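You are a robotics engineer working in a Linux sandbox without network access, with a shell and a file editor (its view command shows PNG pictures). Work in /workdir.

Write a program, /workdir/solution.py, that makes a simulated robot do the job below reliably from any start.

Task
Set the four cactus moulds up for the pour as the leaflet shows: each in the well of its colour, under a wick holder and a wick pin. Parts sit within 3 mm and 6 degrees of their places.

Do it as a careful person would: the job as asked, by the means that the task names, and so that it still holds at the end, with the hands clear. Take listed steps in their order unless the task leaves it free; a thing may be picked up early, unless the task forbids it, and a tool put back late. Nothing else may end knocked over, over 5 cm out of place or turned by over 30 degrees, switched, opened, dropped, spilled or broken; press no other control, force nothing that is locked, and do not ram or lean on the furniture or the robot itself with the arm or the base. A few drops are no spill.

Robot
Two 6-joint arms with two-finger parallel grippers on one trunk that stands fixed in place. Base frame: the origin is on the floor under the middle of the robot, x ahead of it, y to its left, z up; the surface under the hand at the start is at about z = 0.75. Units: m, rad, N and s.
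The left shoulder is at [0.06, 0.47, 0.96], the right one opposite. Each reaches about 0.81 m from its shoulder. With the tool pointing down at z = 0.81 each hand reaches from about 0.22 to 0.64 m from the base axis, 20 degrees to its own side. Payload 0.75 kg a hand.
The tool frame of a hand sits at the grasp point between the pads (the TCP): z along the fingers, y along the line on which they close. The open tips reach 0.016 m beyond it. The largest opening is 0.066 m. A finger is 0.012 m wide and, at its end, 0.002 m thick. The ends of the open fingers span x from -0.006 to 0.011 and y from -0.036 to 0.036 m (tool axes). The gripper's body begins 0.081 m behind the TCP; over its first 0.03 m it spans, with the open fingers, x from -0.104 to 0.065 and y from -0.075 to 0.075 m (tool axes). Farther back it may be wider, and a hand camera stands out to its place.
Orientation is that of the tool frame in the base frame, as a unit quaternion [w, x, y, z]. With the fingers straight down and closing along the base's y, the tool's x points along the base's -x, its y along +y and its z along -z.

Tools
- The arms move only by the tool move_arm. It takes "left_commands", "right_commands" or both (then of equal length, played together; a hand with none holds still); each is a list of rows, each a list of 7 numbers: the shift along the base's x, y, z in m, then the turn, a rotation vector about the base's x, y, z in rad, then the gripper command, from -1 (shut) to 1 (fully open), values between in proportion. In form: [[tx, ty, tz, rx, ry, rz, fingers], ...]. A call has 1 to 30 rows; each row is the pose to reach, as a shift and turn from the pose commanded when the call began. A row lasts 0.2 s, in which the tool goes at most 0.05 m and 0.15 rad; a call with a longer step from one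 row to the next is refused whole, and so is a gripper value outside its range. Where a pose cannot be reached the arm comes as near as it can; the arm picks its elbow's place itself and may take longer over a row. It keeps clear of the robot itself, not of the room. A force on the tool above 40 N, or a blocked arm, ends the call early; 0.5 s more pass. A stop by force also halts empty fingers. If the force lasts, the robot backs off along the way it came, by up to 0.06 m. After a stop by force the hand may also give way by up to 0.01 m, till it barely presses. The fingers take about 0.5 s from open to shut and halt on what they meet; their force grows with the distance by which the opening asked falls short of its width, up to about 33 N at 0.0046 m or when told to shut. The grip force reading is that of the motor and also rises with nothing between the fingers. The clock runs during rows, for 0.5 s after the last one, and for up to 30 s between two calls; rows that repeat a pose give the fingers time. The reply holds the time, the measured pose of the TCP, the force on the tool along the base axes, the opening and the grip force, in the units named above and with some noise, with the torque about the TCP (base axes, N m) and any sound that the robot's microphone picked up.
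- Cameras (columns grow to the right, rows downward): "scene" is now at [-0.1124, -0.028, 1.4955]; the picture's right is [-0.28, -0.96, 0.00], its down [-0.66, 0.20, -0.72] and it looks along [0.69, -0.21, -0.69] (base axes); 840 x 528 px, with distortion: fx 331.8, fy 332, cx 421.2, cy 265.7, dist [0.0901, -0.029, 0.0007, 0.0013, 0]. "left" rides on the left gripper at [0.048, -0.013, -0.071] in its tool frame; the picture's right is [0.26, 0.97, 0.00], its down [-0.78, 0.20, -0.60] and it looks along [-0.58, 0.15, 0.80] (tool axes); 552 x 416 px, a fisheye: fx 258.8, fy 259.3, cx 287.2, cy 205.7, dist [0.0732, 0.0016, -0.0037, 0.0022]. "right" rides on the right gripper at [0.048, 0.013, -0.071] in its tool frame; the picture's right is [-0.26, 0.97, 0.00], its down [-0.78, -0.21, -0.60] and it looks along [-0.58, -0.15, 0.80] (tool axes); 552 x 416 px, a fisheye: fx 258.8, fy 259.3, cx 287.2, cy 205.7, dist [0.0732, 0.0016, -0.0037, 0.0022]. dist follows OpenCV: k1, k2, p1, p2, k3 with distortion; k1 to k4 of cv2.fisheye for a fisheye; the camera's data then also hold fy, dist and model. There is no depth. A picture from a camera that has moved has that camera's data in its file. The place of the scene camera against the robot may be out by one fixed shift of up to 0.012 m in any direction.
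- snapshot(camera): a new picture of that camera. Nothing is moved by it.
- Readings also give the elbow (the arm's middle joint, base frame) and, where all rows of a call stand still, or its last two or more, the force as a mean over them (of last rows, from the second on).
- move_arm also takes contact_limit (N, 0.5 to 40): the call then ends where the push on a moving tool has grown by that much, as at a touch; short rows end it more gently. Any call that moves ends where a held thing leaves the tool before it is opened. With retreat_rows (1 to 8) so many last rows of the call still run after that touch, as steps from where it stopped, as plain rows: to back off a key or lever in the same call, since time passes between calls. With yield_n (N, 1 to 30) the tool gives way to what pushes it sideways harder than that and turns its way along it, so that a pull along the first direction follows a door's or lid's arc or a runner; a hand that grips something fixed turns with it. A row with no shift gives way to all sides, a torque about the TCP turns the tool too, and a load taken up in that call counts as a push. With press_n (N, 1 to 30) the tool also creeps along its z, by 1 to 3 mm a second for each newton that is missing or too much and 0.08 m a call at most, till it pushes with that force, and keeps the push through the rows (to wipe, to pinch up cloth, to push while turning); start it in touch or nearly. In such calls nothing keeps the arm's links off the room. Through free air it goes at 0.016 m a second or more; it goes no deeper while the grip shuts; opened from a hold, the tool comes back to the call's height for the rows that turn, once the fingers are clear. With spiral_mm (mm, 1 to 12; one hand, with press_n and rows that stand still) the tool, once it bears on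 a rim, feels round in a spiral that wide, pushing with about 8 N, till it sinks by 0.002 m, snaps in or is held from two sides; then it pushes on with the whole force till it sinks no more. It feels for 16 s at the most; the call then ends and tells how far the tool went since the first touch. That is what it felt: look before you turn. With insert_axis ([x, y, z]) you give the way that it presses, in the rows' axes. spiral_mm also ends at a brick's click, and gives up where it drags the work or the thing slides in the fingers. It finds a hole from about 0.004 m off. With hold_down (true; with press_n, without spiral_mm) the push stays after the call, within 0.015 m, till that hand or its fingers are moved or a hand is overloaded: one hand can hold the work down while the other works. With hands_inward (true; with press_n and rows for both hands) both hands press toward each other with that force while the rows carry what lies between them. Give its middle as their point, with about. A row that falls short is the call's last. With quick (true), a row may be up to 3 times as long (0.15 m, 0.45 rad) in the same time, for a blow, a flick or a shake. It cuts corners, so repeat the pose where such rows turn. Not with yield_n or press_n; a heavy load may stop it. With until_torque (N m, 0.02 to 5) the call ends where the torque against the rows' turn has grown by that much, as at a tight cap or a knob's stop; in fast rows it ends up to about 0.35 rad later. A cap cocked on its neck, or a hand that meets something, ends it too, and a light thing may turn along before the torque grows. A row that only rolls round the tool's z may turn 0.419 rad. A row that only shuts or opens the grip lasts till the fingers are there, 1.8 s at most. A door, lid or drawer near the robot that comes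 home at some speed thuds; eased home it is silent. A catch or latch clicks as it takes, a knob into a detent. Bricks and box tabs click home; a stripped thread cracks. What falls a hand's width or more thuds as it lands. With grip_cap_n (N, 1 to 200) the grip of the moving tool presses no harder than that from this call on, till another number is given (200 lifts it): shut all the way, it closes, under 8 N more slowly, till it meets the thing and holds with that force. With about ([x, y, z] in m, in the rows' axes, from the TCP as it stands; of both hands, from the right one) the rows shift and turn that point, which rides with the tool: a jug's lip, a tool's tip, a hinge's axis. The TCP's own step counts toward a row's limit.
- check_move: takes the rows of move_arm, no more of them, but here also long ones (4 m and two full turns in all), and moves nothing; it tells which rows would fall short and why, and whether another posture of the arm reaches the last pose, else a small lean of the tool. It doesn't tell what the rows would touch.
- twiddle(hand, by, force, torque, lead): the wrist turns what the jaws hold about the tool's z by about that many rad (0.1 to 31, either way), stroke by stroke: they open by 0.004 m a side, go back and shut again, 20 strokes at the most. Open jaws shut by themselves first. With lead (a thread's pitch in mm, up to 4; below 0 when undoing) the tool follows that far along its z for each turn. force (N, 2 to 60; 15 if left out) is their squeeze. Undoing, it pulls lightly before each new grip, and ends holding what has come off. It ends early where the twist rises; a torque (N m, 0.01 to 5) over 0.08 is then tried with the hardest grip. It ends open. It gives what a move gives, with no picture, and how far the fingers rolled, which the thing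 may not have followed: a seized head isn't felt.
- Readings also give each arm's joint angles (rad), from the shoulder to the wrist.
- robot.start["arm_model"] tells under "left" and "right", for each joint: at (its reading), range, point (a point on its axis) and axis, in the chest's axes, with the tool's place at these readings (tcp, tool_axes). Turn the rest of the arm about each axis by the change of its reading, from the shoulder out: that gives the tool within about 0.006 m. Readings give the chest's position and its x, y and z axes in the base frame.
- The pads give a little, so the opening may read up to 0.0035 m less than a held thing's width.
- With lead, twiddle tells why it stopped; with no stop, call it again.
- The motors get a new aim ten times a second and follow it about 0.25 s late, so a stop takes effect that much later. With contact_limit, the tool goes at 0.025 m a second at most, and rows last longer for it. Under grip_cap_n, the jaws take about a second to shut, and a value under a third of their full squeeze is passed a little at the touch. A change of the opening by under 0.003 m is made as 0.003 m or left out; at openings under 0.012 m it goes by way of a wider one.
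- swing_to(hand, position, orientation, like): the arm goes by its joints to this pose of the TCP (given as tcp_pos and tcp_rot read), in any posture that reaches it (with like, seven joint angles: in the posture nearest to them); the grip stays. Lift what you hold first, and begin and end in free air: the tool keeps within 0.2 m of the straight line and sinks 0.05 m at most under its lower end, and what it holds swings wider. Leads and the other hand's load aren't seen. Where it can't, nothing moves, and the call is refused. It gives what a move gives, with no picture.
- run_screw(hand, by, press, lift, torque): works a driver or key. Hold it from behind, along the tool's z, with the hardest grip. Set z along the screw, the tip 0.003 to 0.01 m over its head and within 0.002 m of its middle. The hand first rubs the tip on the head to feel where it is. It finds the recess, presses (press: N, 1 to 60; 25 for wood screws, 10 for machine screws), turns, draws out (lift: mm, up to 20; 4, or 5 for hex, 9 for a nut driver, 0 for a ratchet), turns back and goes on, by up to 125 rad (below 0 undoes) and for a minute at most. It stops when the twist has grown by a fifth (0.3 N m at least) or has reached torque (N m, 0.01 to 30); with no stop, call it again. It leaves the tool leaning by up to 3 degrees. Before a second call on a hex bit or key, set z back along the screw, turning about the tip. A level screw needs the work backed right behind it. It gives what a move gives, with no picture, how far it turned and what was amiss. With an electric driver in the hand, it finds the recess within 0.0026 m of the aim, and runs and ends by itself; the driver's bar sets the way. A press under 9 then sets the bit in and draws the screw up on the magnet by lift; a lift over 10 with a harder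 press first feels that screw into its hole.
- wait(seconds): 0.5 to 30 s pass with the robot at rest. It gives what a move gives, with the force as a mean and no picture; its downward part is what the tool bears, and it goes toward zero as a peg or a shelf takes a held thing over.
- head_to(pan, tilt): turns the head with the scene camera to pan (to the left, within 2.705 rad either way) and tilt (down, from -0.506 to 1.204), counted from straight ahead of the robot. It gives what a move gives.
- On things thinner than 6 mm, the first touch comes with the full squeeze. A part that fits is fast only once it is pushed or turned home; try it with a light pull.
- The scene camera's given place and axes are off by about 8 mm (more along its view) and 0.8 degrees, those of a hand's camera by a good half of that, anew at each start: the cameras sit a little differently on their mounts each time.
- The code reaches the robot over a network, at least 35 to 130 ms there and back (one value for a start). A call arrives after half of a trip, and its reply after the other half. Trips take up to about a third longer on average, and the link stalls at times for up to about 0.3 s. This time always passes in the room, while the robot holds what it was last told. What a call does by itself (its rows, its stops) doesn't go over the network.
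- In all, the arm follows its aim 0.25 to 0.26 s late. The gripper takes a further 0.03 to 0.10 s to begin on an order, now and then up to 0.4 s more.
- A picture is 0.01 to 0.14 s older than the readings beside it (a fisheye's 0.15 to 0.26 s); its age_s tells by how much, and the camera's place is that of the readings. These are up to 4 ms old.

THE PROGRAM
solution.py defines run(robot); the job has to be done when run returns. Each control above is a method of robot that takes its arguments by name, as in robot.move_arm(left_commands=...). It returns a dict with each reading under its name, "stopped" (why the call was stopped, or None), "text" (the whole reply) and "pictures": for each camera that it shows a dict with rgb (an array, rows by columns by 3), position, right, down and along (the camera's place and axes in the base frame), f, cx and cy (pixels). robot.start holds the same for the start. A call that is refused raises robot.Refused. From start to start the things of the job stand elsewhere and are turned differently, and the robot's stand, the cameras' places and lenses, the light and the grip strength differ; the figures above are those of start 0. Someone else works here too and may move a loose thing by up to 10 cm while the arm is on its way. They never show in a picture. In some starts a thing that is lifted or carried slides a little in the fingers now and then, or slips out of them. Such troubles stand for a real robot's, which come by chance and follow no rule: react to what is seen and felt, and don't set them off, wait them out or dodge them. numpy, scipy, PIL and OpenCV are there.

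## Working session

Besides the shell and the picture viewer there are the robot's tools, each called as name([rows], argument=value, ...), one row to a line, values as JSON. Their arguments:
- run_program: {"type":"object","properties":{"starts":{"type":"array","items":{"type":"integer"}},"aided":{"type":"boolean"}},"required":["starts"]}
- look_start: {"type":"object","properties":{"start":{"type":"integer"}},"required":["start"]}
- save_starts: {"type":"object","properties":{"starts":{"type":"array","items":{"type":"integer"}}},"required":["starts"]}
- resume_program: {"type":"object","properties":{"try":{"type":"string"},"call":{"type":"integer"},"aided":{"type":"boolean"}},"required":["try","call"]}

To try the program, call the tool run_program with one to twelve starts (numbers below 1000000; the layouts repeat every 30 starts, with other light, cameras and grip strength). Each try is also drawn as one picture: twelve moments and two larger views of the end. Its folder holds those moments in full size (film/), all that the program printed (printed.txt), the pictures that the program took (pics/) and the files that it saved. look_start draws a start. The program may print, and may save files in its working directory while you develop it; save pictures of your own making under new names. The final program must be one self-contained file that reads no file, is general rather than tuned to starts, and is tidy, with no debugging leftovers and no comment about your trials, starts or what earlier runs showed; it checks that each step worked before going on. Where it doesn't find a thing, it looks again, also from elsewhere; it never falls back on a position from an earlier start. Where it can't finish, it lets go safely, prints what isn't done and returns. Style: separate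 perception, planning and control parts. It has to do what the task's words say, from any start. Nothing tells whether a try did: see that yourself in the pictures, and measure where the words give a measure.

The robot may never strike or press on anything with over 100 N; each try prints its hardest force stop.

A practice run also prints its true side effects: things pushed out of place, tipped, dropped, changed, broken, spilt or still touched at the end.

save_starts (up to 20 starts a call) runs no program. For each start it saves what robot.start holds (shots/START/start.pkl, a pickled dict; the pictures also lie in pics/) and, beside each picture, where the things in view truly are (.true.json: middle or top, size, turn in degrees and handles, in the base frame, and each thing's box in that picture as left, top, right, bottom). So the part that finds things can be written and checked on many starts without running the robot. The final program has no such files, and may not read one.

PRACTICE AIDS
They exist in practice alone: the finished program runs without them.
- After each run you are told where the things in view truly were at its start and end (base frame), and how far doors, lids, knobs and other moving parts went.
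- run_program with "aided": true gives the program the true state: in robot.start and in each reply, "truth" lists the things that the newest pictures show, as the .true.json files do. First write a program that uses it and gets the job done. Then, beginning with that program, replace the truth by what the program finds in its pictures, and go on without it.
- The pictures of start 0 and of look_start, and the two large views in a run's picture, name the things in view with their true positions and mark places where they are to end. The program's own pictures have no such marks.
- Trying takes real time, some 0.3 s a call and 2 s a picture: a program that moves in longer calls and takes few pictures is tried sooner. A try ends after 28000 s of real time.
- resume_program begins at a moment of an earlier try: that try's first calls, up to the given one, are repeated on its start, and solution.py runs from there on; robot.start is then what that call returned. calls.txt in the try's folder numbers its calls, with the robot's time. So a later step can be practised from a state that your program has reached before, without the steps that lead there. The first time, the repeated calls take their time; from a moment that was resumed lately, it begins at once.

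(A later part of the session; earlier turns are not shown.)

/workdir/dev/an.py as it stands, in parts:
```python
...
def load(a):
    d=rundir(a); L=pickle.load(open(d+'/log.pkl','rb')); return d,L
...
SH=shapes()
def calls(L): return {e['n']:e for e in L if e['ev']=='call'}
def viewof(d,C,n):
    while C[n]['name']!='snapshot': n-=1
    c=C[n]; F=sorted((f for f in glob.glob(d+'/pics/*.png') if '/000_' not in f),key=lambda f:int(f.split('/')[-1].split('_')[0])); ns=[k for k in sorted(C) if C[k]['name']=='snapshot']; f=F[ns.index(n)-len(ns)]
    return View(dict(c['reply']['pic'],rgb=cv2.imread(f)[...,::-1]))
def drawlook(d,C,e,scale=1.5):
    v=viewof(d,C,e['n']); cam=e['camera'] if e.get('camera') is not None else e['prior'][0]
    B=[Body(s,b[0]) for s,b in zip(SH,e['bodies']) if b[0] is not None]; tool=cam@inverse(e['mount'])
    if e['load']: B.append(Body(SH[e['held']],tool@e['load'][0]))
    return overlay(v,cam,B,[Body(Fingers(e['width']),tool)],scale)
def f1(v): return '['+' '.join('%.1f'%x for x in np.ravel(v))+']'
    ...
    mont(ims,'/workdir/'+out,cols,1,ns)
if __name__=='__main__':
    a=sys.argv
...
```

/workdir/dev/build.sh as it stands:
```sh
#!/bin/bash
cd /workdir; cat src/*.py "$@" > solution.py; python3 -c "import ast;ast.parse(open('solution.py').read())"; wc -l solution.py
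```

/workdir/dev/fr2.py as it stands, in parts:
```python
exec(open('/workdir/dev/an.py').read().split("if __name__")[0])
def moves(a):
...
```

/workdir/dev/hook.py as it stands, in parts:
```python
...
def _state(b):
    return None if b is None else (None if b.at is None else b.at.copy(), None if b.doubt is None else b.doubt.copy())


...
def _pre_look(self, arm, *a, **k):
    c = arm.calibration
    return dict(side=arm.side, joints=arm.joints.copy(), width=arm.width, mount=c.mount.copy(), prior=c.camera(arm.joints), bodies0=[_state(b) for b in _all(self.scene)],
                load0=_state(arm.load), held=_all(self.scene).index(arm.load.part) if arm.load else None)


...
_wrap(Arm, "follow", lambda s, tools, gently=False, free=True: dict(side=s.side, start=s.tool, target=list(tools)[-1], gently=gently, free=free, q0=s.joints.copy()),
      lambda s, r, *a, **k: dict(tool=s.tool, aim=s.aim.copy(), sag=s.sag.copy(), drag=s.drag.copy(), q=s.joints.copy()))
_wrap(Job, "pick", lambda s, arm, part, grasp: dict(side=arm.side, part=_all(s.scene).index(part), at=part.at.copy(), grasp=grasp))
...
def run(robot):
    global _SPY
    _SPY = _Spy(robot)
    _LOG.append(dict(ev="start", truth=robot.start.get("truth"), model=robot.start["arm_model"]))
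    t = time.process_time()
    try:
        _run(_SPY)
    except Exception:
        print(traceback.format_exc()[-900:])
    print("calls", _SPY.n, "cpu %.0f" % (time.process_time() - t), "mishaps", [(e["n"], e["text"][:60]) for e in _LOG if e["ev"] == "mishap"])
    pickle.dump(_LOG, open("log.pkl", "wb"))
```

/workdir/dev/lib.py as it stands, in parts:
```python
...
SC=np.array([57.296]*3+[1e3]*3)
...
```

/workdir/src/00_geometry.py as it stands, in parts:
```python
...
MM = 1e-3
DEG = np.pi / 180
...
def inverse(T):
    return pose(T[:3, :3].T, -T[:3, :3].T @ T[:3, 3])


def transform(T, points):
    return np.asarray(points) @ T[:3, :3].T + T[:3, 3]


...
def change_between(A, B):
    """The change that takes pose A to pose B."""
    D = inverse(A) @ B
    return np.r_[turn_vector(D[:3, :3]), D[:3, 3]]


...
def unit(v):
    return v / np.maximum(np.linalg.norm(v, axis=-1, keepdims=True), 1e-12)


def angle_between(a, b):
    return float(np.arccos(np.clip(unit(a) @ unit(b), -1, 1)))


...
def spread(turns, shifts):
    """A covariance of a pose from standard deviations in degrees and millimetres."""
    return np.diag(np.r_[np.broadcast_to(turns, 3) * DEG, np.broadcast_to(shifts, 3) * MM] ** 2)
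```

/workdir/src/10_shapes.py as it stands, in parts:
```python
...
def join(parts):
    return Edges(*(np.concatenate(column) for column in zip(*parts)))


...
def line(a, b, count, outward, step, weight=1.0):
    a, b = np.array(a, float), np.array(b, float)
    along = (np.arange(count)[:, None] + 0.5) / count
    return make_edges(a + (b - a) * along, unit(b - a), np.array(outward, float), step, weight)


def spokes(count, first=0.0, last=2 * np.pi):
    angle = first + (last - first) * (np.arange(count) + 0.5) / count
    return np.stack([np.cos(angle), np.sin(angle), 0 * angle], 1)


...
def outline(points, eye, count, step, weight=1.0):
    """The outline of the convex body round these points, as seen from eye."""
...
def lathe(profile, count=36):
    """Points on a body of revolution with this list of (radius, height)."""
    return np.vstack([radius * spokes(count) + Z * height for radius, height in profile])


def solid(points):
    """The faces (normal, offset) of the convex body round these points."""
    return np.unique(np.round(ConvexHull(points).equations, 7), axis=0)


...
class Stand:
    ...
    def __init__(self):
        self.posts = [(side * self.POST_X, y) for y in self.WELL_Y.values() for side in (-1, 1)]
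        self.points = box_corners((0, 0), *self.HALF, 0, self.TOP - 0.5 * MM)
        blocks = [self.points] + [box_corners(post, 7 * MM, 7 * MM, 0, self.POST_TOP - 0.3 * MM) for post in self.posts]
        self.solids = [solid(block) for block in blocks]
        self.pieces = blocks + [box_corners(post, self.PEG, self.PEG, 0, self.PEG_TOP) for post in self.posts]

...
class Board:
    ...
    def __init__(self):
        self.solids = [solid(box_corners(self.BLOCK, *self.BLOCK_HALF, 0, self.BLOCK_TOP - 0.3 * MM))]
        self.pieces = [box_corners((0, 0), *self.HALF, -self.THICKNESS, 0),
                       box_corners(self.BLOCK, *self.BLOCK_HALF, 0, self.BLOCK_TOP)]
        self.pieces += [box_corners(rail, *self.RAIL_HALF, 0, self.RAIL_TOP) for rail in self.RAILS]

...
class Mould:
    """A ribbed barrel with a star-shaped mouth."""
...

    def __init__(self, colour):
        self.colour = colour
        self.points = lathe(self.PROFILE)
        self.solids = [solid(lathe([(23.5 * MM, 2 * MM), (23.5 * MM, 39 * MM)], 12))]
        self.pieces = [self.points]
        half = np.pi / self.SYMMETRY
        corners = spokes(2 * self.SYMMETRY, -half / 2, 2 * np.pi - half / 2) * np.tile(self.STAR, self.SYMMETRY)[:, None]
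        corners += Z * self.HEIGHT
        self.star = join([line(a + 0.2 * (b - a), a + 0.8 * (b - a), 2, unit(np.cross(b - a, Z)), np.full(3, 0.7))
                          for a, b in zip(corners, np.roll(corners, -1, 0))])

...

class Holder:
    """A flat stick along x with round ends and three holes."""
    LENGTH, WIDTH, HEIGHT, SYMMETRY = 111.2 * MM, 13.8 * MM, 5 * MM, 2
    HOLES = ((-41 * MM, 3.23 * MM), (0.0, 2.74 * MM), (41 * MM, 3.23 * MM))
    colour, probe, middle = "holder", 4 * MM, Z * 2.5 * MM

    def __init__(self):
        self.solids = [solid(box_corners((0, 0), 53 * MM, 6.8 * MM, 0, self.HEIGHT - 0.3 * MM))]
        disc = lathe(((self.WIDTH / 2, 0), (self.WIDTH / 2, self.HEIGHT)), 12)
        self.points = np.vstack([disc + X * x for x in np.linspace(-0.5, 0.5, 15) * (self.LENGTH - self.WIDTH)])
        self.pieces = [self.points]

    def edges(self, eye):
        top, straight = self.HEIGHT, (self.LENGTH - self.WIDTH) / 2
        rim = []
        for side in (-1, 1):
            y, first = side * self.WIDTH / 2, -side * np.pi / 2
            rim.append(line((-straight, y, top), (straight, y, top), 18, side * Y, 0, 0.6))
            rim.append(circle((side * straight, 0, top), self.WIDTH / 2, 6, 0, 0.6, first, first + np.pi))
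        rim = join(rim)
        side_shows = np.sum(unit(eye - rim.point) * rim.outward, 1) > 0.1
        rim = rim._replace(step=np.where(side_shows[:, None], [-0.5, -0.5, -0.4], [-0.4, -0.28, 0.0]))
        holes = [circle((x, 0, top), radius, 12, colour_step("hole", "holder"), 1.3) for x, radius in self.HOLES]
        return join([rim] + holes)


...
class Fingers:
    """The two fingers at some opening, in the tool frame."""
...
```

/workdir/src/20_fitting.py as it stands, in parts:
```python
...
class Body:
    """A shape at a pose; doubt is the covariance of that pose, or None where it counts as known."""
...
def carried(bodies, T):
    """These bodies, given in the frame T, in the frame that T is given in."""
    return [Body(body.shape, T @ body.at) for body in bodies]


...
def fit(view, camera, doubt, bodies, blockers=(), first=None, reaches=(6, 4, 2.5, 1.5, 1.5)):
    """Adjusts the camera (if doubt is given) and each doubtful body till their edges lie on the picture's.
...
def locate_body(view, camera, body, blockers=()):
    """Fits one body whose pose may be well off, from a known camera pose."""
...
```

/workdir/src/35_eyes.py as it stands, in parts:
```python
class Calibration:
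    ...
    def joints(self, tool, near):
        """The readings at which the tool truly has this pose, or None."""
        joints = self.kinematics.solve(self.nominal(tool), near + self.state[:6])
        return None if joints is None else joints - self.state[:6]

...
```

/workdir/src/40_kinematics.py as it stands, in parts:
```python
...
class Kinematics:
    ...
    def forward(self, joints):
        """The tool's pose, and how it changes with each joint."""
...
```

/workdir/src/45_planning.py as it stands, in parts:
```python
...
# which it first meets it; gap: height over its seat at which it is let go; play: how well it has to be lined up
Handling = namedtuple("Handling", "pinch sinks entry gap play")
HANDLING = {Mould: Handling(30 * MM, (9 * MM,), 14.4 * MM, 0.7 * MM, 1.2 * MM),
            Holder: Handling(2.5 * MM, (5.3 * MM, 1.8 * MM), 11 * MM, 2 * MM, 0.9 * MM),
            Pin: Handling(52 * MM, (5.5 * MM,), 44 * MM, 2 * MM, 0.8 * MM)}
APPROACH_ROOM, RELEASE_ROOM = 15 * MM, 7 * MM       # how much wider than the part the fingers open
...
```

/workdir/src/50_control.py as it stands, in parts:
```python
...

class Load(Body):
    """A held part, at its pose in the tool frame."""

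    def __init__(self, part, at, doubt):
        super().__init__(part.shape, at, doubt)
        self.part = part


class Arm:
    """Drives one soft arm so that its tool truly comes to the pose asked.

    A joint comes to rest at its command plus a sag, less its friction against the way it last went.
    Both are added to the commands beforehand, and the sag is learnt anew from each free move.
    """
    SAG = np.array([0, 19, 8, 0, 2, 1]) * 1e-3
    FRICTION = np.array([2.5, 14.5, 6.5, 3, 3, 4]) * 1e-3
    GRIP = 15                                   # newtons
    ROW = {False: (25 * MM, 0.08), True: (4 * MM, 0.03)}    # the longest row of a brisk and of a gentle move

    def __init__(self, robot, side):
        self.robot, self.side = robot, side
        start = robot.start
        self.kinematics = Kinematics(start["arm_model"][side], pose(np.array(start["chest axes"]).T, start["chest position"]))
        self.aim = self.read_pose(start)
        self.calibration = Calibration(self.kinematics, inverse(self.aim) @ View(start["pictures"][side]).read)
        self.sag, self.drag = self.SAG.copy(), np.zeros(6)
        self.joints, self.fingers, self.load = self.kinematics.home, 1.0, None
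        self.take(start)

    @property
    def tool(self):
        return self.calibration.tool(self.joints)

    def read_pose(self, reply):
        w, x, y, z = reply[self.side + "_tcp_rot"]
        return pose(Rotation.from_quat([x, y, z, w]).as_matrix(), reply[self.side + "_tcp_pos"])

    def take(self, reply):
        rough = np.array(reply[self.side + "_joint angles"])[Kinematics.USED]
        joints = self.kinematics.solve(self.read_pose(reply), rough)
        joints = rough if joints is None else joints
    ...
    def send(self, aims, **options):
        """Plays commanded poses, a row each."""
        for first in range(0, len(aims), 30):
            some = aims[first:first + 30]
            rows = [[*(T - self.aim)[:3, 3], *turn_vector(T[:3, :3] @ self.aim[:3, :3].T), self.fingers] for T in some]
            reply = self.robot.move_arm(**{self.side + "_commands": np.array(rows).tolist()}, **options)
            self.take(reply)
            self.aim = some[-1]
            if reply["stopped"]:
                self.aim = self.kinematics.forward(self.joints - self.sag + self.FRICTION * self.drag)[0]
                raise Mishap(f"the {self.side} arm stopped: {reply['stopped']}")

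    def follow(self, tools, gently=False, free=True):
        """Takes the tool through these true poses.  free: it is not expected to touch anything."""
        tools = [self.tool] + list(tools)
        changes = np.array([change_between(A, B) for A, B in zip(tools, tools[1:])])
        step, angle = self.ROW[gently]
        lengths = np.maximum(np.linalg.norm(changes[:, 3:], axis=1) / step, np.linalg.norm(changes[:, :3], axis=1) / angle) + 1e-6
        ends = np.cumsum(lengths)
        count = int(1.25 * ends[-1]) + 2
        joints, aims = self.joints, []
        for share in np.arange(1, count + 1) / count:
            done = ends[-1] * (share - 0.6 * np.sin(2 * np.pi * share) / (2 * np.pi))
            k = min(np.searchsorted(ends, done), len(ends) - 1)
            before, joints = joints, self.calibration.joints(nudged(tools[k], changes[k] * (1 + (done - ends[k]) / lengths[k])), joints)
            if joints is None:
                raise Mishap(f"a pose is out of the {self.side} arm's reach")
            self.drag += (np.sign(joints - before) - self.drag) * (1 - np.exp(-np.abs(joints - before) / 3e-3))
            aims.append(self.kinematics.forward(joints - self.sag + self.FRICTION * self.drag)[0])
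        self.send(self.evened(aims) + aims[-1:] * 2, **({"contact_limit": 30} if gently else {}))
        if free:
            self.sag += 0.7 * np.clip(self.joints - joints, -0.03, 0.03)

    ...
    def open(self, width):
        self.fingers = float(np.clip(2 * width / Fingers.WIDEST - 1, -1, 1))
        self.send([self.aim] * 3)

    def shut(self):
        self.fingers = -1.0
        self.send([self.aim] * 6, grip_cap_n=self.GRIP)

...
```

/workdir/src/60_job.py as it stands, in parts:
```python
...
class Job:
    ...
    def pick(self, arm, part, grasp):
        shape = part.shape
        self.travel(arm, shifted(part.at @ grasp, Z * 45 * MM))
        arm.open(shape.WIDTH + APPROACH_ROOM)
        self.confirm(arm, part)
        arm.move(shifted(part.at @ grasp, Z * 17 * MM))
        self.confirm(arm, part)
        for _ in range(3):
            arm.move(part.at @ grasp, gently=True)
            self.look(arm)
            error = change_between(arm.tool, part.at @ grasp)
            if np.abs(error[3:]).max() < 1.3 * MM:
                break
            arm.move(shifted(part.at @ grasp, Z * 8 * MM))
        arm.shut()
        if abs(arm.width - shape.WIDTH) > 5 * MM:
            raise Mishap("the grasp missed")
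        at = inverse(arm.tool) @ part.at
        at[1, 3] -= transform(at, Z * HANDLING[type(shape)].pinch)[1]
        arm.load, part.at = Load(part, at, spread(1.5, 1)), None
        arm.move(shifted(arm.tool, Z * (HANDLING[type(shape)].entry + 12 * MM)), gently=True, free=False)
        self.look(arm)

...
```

```bash
cd /workdir; python3 - <<'E'
s=open('src/10_shapes.py').read()
a=s.index('    def __init__(self, colour):'); b=s.index('class Holder:')
s=s[:a]+'''    def __init__(self, colour, squash=np.eye(3)):
        self.colour = colour
        self.points = lathe(self.PROFILE) @ squash
        self.solids = [solid(lathe([(23.5 * MM, 2 * MM), (23.5 * MM, 39 * MM)], 12) @ squash)]
        self.pieces = [self.points]
        half = np.pi / self.SYMMETRY
        corners = spokes(2 * self.SYMMETRY, -half / 2, 2 * np.pi - half / 2) * np.tile(self.STAR, self.SYMMETRY)[:, None]
        corners = (corners + Z * self.HEIGHT) @ squash
        self.star = join([line(a + 0.2 * (b - a), a + 0.8 * (b - a), 2, unit(np.cross(b - a, Z)), np.full(3, 0.7))
                          for a, b in zip(corners, np.roll(corners, -1, 0))])

    def squeezed(self, direction, width):
        """This mould as it looks when pressed to that width along that direction."""
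        return Mould(self.colour, np.eye(3) - np.outer(direction, direction) * max(1 - width / self.WIDTH, 0))

    def edges(self, eye):
        body = outline(self.points, eye, 70, 0, 0.6)
        return join([body, self.star]) if unit(eye - Z * self.HEIGHT)[2] > 0.3 else body


'''+s[b:]
open('src/10_shapes.py','w').write(s)
E
cat > dev/t4.py <<'E'
exec(open('/workdir/dev/an.py').read().split("if __name__")[0])
d,L=load('011'); C=calls(L)
for e in L:
    if e['ev']=='look' and e['n'] in(11,18,20,22,28):
        v=viewof(d,C,e['n']); B=[Body(s,*b) for s,b in zip(SH,e['bodies0']) if b[0] is not None]; F=Body(Fingers(e['width']),inverse(e['mount']))
        r=fit(v,e['camera'],e['prior'][1],B,[F]); print(e['n'],[(b.matched,b.sought) for b in r.bodies[:6]],{k:round(x,2) for k,x in e['shares'].items() if k in(2,3,4,5)})
L0=[e for e in L if e['ev']=='look' and e['n']==32][0]['load0'][0]; at=L0
for e in L:
    if e['ev']=='look' and e['load']:
        v=viewof(d,C,e['n']); M=e['mount']; F=Body(Fingers(e['width']),inverse(M)); B=carried([Body(s,*b) for s,b in zip(SH,e['bodies0']) if b[0] is not None],inverse(e['camera']))
        r=locate_body(v,M,Body(SH[2].squeezed(at[1,:3],e['width']+.001),at,spread(3,2)),[F]+B); at=r.at
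        T=e['tool']@at; tr=[t for t in C[e['n']]['reply']['truth'] if 'purple' in t['name']][0]
        print(e['n'],r.matched,r.sought,f1(change_between(L0,at)*SC),f1((transform(T,Z*.02)-e['bodies'][1][0][:3,3]+[.415,-.12,.759]-tr['centre'])*1e3),'%.1f'%(angle_between(T[:3,2],Z)/DEG),tr['tilt'])
E
python3 dev/t4.py; python3 dev/an.py pics 011 1 1.8 11
```

```text
11 [(77, 95), (302, 516), (33, 62), (131, 134), (0, 0), (67, 75)] {2: 0.95, 3: 0.96, 5: 0.95}
18 [(40, 45), (66, 69), (112, 134), (54, 69), (109, 111), (123, 134)] {2: 0.9, 3: 0.82, 4: 0.95, 5: 0.8}
20 [(32, 43), (49, 57), (116, 134), (17, 23), (109, 112), (65, 70)] {2: 0.88, 3: 0.52, 4: 0.89, 5: 0.53}
22 [(25, 36), (40, 45), (116, 134), (6, 14), (39, 40), (59, 70)] {2: 0.82, 3: 0.43, 4: 0.75, 5: 0.61}
28 [(29, 41), (42, 47), (115, 134), (16, 20), (101, 107), (63, 70)] {2: 0.84, 3: 0.45, 4: 0.91, 5: 0.64}
32 112 129 [0.1 -0.1 -0.1 0.1 0.1 0.9] [1.8 1.2 1.0] 0.2 0
36 99 129 [-0.4 1.0 -4.1 -0.9 -0.4 1.3] [-2.0 0.6 0.6] 2.7 2
38 104 122 [-1.3 0.8 -6.3 -1.0 -1.1 1.8] [-2.9 0.1 1.1] 5.1 4
40 108 122 [-1.3 0.7 -6.3 -0.9 -1.0 1.7] [-2.9 0.3 1.9] 4.6 4
42 102 126 [-1.3 0.6 -6.4 -0.8 -0.9 1.6] [-2.7 0.8 1.1] 4.3 3
44 106 123 [-1.4 0.5 -6.5 -0.8 -1.0 1.7] [-2.8 0.4 1.8] 4.3 3
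46 102 122 [-1.3 0.6 -6.4 -0.8 -0.9 1.7] [-2.8 -0.1 1.9] 4.5 3
49 101 129 [-7.1 3.2 -7.0 -2.4 -4.0 1.9] [-2.4 0.5 1.1] 10.2 9
51 106 123 [-7.2 3.1 -7.0 -2.3 -4.0 1.8] [-2.1 0.6 1.4] 4.0 3
53 108 121 [-7.2 3.2 -7.0 -2.4 -4.1 1.9] [-2.7 0.2 1.4] 3.6 3
56 101 123 [-15.2 6.4 -7.7 -4.2 -8.0 2.7] [-2.7 -0.2 0.9] 12.0 11
58 100 122 [-15.3 6.3 -7.7 -4.2 -8.1 2.7] [-2.4 -0.2 1.4] 2.7 2
60 102 120 [-15.3 6.3 -7.8 -4.2 -8.1 2.8] [-2.7 -0.2 1.1] 2.7 2
62 104 123 [-15.0 6.2 -7.7 -4.2 -8.0 2.8] [-3.0 0.6 1.0] 1.6 1
64 100 121 [-15.0 6.1 -7.7 -4.1 -7.9 2.7] [-2.1 0.5 1.2] 2.0 1
66 102 121 [-15.0 6.1 -7.8 -4.2 -8.1 2.8] [-2.4 0.1 0.9] 2.2 1
69 100 122 [-19.0 7.4 -8.1 -4.8 -9.6 3.5] [-2.1 0.3 1.1] 6.1 5
71 96 121 [-18.9 7.3 -8.1 -4.7 -9.6 3.5] [-2.8 0.0 0.8] 2.4 2
73 96 120 [-19.0 7.3 -8.2 -4.9 -9.9 3.7] [-2.4 0.5 0.6] 1.8 1
```

View /workdir/v/a.png

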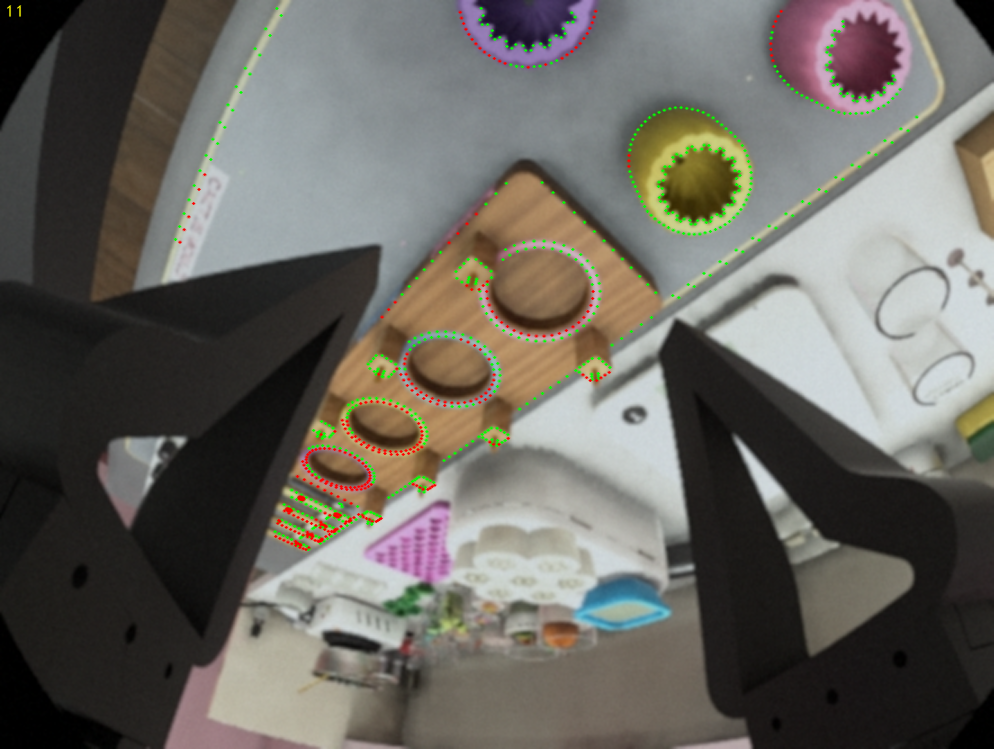

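```bash
cd /workdir; python3 - <<'E'
s=open('src/40_kinematics.py').read()
s+='''
    def levers(self, joints):
        """How far the upper arm, the forearm and the hand each stand out sideways, as a share of their length."""
        _, pitch, bend, roll, nod, _ = (joints - self.zero) * self.signs
        return np.array([np.cos(pitch), np.cos(pitch + bend),
                         np.cos(pitch + bend) * np.cos(nod) - np.sin(pitch + bend) * np.sin(nod) * np.cos(roll)])
'''
open('src/40_kinematics.py','w').write(s)

s=open('src/50_control.py').read()
a=s.index('class Load(Body)'); b=s.index('    def __init__(self, robot, side)')
s=s[:a]+'''class Load(Body):
    """A held part, at its pose in the tool frame."""

    def __init__(self, part, at, width):
        shape = part.shape.squeezed(at[1, :3], width + 1 * MM) if isinstance(part.shape, Mould) else part.shape
        super().__init__(shape, at, spread(1.5, 1))
        self.part = part


class Softness:
    """How far an arm's joints come to rest from their commands.

    Each joint sags under the arm's weight and stops short by its friction, against the way it last went.
    A Kalman filter corrects both from where each free move ends.
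    """
    SAG = np.array([[0, 0, 0], [21, 9, 1], [0, 7, 2], [0, 0, 0], [0, 0, 6], [0, 0, 0]]) * 1e-3     # per lever
    FRICTION, FRICTION_PER_SAG = np.array([2.7, 4, 4, 3, 3, 3.5]) * 1e-3, 0.45
    DOUBT = np.array([1, 4, 3, 2, 2, 1, 0.7, 2, 2, 1, 1.5, 1.5]) * 1e-3
    SCATTER = spread(0.13, 0.5)

    def __init__(self, kinematics):
        self.kinematics = kinematics
        self.way = np.zeros(6)
        self.correction, self.doubt = np.zeros(12), np.diag(self.DOUBT ** 2)

    def moved(self, change):
        self.way += (np.sign(change) - self.way) * (1 - np.exp(-np.abs(change) / 3e-3))
        self.doubt += np.diag(self.DOUBT ** 2) * np.linalg.norm(change[:3]) * np.repeat([0.5, 0.2], 6)

    def command(self, joints):
        """The command that brings the arm to rest at these joints."""
        sag = self.SAG @ self.kinematics.levers(joints)
        friction = self.FRICTION + self.FRICTION_PER_SAG * np.abs(sag) + self.correction[6:]
        return joints - sag - self.correction[:6] + friction * self.way

    def learn(self, asked, reached):
        slope = np.hstack([np.eye(6), -np.diag(self.way)])
        to_joints = np.linalg.pinv(self.kinematics.forward(reached)[1], 1e-3)
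        noise = to_joints @ self.SCATTER @ to_joints.T + np.diag((0.7e-3 + self.FRICTION * (1 - self.way ** 2)) ** 2)
        self.doubt += np.diag(self.DOUBT ** 2) * 0.01
        gain = self.doubt @ slope.T @ np.linalg.inv(slope @ self.doubt @ slope.T + noise)
        self.correction += gain @ np.clip(reached - asked, -0.03, 0.03)
        self.doubt -= gain @ slope @ self.doubt


class Arm:
    """Drives one soft arm so that its tool truly comes to the pose asked."""
    ROW = {False: (25 * MM, 0.08), True: (4 * MM, 0.03)}    # the longest row of a brisk and of a gentle move

'''+s[b:]
s=s.replace("self.sag, self.drag = self.SAG.copy(), np.zeros(6)","self.softness = Softness(self.kinematics)")
s=s.replace("self.kinematics.forward(self.joints - self.sag + self.FRICTION * self.drag)[0]","self.kinematics.forward(self.softness.command(self.joints))[0]")
s=s.replace('''            self.drag += (np.sign(joints - before) - self.drag) * (1 - np.exp(-np.abs(joints - before) / 3e-3))
            aims.append(self.kinematics.forward(joints - self.sag + self.FRICTION * self.drag)[0])
''','''            self.softness.moved(joints - before)
            aims.append(self.kinematics.forward(self.softness.command(joints))[0])
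''')
s=s.replace("self.sag += 0.7 * np.clip(self.joints - joints, -0.03, 0.03)","self.softness.learn(joints, self.joints)")
s=s.replace("def shut(self):","def shut(self, force):").replace("grip_cap_n=self.GRIP","grip_cap_n=force")
open('src/50_control.py','w').write(s)

s=open('src/45_planning.py').read()
s=s.replace('"pinch sinks entry gap play"','"pinch sinks grip entry gap play"').replace("(9 * MM,), 14.4","(9 * MM,), 7, 14.4").replace("1.8 * MM), 11","1.8 * MM), 15, 11").replace("(5.5 * MM,), 44","(5.5 * MM,), 15, 44")
open('src/45_planning.py','w').write(s)
s=open('src/60_job.py').read()
s=s.replace("arm.shut()","arm.shut(HANDLING[type(shape)].grip)").replace("Load(part, at, spread(1.5, 1))","Load(part, at, arm.width)")
open('src/60_job.py','w').write(s)
s=open('dev/hook.py').read()
s=s.replace("sag=s.sag.copy(), drag=s.drag.copy()","corr=s.softness.correction.copy(), drag=s.softness.way.copy()")
s=s.replace("traceback.format_exc()[-900:]","traceback.format_exc()[-300:]")
s=s.replace("load0=_state(arm.load),","load0=_state(arm.load), squash=arm.load and getattr(arm.load.shape, 'points', None),")
open('dev/hook.py','w').write(s)
s=open('dev/an.py').read()
s=s.replace("if e['load']: B.append(Body(SH[e['held']],tool@e['load'][0]))","if e['load']: B.append(Body(heldshape(e),tool@e['load'][0]))")
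s=s.replace("def drawlook","def heldshape(e):\n    s=SH[e['held']]\n    return s.squeezed(e['load0'][0][1,:3],e['width']+.001) if isinstance(s,Mould) else s\ndef drawlook")
open('dev/an.py','w').write(s)
E
dev/build.sh dev/hook.py
```

```text
1623 solution.py
```

run_program(starts=[3,17], aided=true)

```text
start 3: the program ran to its end; ended at 64 s after 29 calls; force stops 0; side effects: none; picture: runs/012_start3/film.png
truly, at the start (base frame, m): pink cactus mould middle [0.415, 0.185, 0.779], turned -90.0 degrees; three-hole wick holder middle [0.415, -0.33, 0.773], turned -90.0 degrees; wick pin middle [0.285, -0.29, 0.792], turned -90.0 degrees; blue cactus mould middle [0.315, 0.185, 0.779], turned -90.0 degrees; three-hole wick holder middle [0.415, -0.37, 0.773], turned -90.0 degrees; wick pin middle [0.285, -0.34, 0.792], turned -90.0 degrees; yellow cactus mould middle [0.415, 0.097, 0.779], turned -90.0 degrees; three-hole wick holder middle [0.415, -0.41, 0.773], turned -90.0 degrees; wick pin middle [0.285, -0.39, 0.792], turned -90.0 degrees; purple cactus mould middle [0.315, 0.097, 0.779], turned -90.0 degrees; three-hole wick holder middle [0.415, -0.45, 0.773], turned -90.0 degrees; wick pin middle [0.285, -0.44, 0.792], turned -90.0 degrees; mould stand middle [0.415, -0.12, 0.789], turned -90.0 degrees; cactus mould board middle [0.355, -0.12, 0.778], turned -90.0 degrees; seven-cup succulent mould middle [0.561, -0.163, 0.836], turned -80.0 degrees; kitchen scale tare button middle [0.539, -0.03, 0.769], slid to -0.0 (shut 0.0, open 0.002)
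truly, at the end (base frame, m): pink cactus mould middle [0.415, 0.185, 0.779], turned -90.0 degrees; three-hole wick holder middle [0.415, -0.33, 0.773], turned -90.0 degrees; wick pin middle [0.285, -0.29, 0.792], turned -90.0 degrees; blue cactus mould middle [0.315, 0.185, 0.779], turned -90.0 degrees; three-hole wick holder middle [0.415, -0.37, 0.773], turned -90.0 degrees; wick pin middle [0.285, -0.34, 0.792], turned -90.0 degrees; yellow cactus mould middle [0.415, 0.097, 0.779], turned -90.0 degrees; three-hole wick holder middle [0.415, -0.41, 0.773], turned -90.0 degrees; wick pin middle [0.285, -0.39, 0.792], turned -90.0 degrees; purple cactus mould middle [0.316, 0.097, 0.779], turned -96.0 degrees; three-hole wick holder middle [0.415, -0.45, 0.773], turned -90.0 degrees; wick pin middle [0.285, -0.44, 0.792], turned -90.0 degrees; mould stand middle [0.415, -0.12, 0.789], turned -90.0 degrees; cactus mould board middle [0.355, -0.12, 0.778], turned -90.0 degrees; round candle glass middle [0.56, 0.16, 0.773], turned -90.0 degrees; kitchen scale tare button middle [0.539, -0.03, 0.769], slid to -0.0 (shut 0.0, open 0.002)
truly, parts that move: kitchen scale tare button slides from 0 (shut) to 2 (open) mm: -0 at the start, -0 to -0 on the way, -0 at the end
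^^^^^^^^^^^^^^^^^^^^^^^^^^^^^^^^^^^^^^^^^^
  File "solution.py", line 1286, in send
    raise Mishap(f"the {self.side} arm stopped: {reply['stopped']}")
<run_path>.Mishap: the right arm stopped: stopped in row 11 (right hand): the held thing left the tool; the commanded pose is now the measured one

calls 29 cpu 10 mishaps [(29, 'the right arm stopped: stopped in row 11 (right hand): the h')]

start 17: the program ran to its end; ended at 88 s after 46 calls; force stops 0; side effects: none; picture: runs/012_start17/film.png
truly, at the start (base frame, m): pink cactus mould middle [0.465, 0.085, 0.779], turned -90.0 degrees; three-hole wick holder middle [0.465, -0.43, 0.773], turned -90.0 degrees; wick pin middle [0.335, -0.39, 0.792], turned -90.0 degrees; blue cactus mould middle [0.365, 0.085, 0.779], turned -90.0 degrees; three-hole wick holder middle [0.465, -0.47, 0.773], turned -90.0 degrees; wick pin middle [0.335, -0.44, 0.792], turned -90.0 degrees; yellow cactus mould middle [0.465, -0.003, 0.779], turned -90.0 degrees; three-hole wick holder middle [0.465, -0.51, 0.773], turned -90.0 degrees; wick pin middle [0.335, -0.49, 0.792], turned -90.0 degrees; purple cactus mould middle [0.365, -0.003, 0.779], turned -90.0 degrees; three-hole wick holder middle [0.465, -0.55, 0.773], turned -90.0 degrees; wick pin middle [0.335, -0.54, 0.792], turned -90.0 degrees; cactus mould board middle [0.405, -0.22, 0.778], turned -90.0 degrees; mould stand middle [0.465, -0.22, 0.789], turned -90.0 degrees; seven-cup succulent mould middle [0.611, -0.263, 0.836], turned -80.0 degrees; kitchen scale tare button middle [0.589, -0.13, 0.769], slid to -0.0 (shut 0.0, open 0.002)
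truly, at the end (base frame, m): pink cactus mould middle [0.465, 0.085, 0.779], turned -90.0 degrees; three-hole wick holder middle [0.465, -0.43, 0.773], turned -90.0 degrees; wick pin middle [0.335, -0.39, 0.792], turned -90.0 degrees; blue cactus mould middle [0.365, 0.085, 0.779], turned -90.0 degrees; three-hole wick holder middle [0.465, -0.47, 0.773], turned -90.0 degrees; wick pin middle [0.335, -0.44, 0.792], turned -90.0 degrees; yellow cactus mould middle [0.465, -0.003, 0.779], turned -90.0 degrees; three-hole wick holder middle [0.465, -0.51, 0.773], turned -90.0 degrees; wick pin middle [0.335, -0.49, 0.792], turned -90.0 degrees; purple cactus mould middle [0.463, -0.341, 0.791], turned -113.0 degrees; three-hole wick holder middle [0.465, -0.55, 0.773], turned -90.0 degrees; wick pin middle [0.335, -0.54, 0.792], turned -90.0 degrees; cactus mould board middle [0.405, -0.22, 0.778], turned -90.0 degrees; mould stand middle [0.465, -0.22, 0.789], turned -90.0 degrees; seven-cup succulent mould middle [0.611, -0.263, 0.836], turned -80.0 degrees; pink heart mould middle [0.634, -0.441, 0.756], turned -87.0 degrees
truly, parts that move: kitchen scale tare button slides from 0 (shut) to 2 (open) mm: -0 at the start, -0 to -0 on the way, -0 at the end; tool case lid turns from 0 (shut) to 100 (open) degrees: -0 at the start, -0 to -0 on the way, -0 at the end
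^^^
  File "solution.py", line 1566, in g
    r = f(self, *a, **k)
  File "solution.py", line 1498, in place
    self.confirm(arm, part)
    ~~~~~~~~~~~~^^^^^^^^^^^
  File "solution.py", line 1440, in confirm
    raise Mishap("a part isn't where it was")
<run_path>.Mishap: a part isn't where it was

calls 46 cpu 12 mishaps [(46, "a part isn't where it was")]
```

```bash
cd /workdir; ls; ls src dev runs; wc -l src/*.py dev/*.py
```

```text
dev
pics
runs
shots
solution.py
src
start0
v
dev:
an.py
base.py
bl.py
build.sh
cal0.py
cal1.pkl
cal1.py
cal2.pkl
cal2.py
ctl_an.py
ctl_an2.py
edges.py
err1.py
err2.py
exp_ctl.py
exp_sk.py
exp_sk2.py
exp_st.py
fing.pkl
fing0.py
fing1.pkl
fing1.py
fr1.py
fr2.py
hook.py
hz.py
kin.py
lib.py
mont.py
mp0.py
mp1.py
mp2.py
plate.py
plot.py
rect0.py
sk_an.py
sk_an2.py
src_old
st_an.py
st_an2.py
t0.py
t1.py
t2.py
t3.py
t4.py
vis.py

runs:
003_start26
004_start0
005_start0
006_start0
006_start1
006_start3
007_start0
007_start3
008_start0
009_start0
010_start0
011_start3
012_start17
012_start3

src:
00_geometry.py
10_shapes.py
20_fitting.py
30_locating.py
35_eyes.py
40_kinematics.py
45_planning.py
50_control.py
60_job.py
    99 src/00_geometry.py
   303 src/10_shapes.py
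   277 src/20_fitting.py
   174 src/30_locating.py
   124 src/35_eyes.py
    66 src/40_kinematics.py
   150 src/45_planning.py
   140 src/50_control.py
   192 src/60_job.py
    61 dev/an.py
    32 dev/base.py
    14 dev/bl.py
    33 dev/cal0.py
    74 dev/cal1.py
    22 dev/cal2.py
     8 dev/ctl_an.py
     6 dev/ctl_an2.py
    34 dev/edges.py
    18 dev/err1.py
    35 dev/err2.py
    60 dev/exp_ctl.py
    58 dev/exp_sk.py
    65 dev/exp_sk2.py
    58 dev/exp_st.py
    28 dev/fing0.py
    63 dev/fing1.py
    10 dev/fr1.py
    15 dev/fr2.py
    98 dev/hook.py
    14 dev/hz.py
    31 dev/kin.py
    26 dev/lib.py
    13 dev/mont.py
    30 dev/mp0.py
    19 dev/mp1.py
    34 dev/mp2.py
    14 dev/plate.py
    15 dev/plot.py
    21 dev/rect0.py
    12 dev/sk_an.py
    14 dev/sk_an2.py
    15 dev/st_an.py
    11 dev/st_an2.py
     9 dev/t0.py
    13 dev/t1.py
    23 dev/t2.py
    21 dev/t3.py
    13 dev/t4.py
    41 dev/vis.py
  2706 total
```

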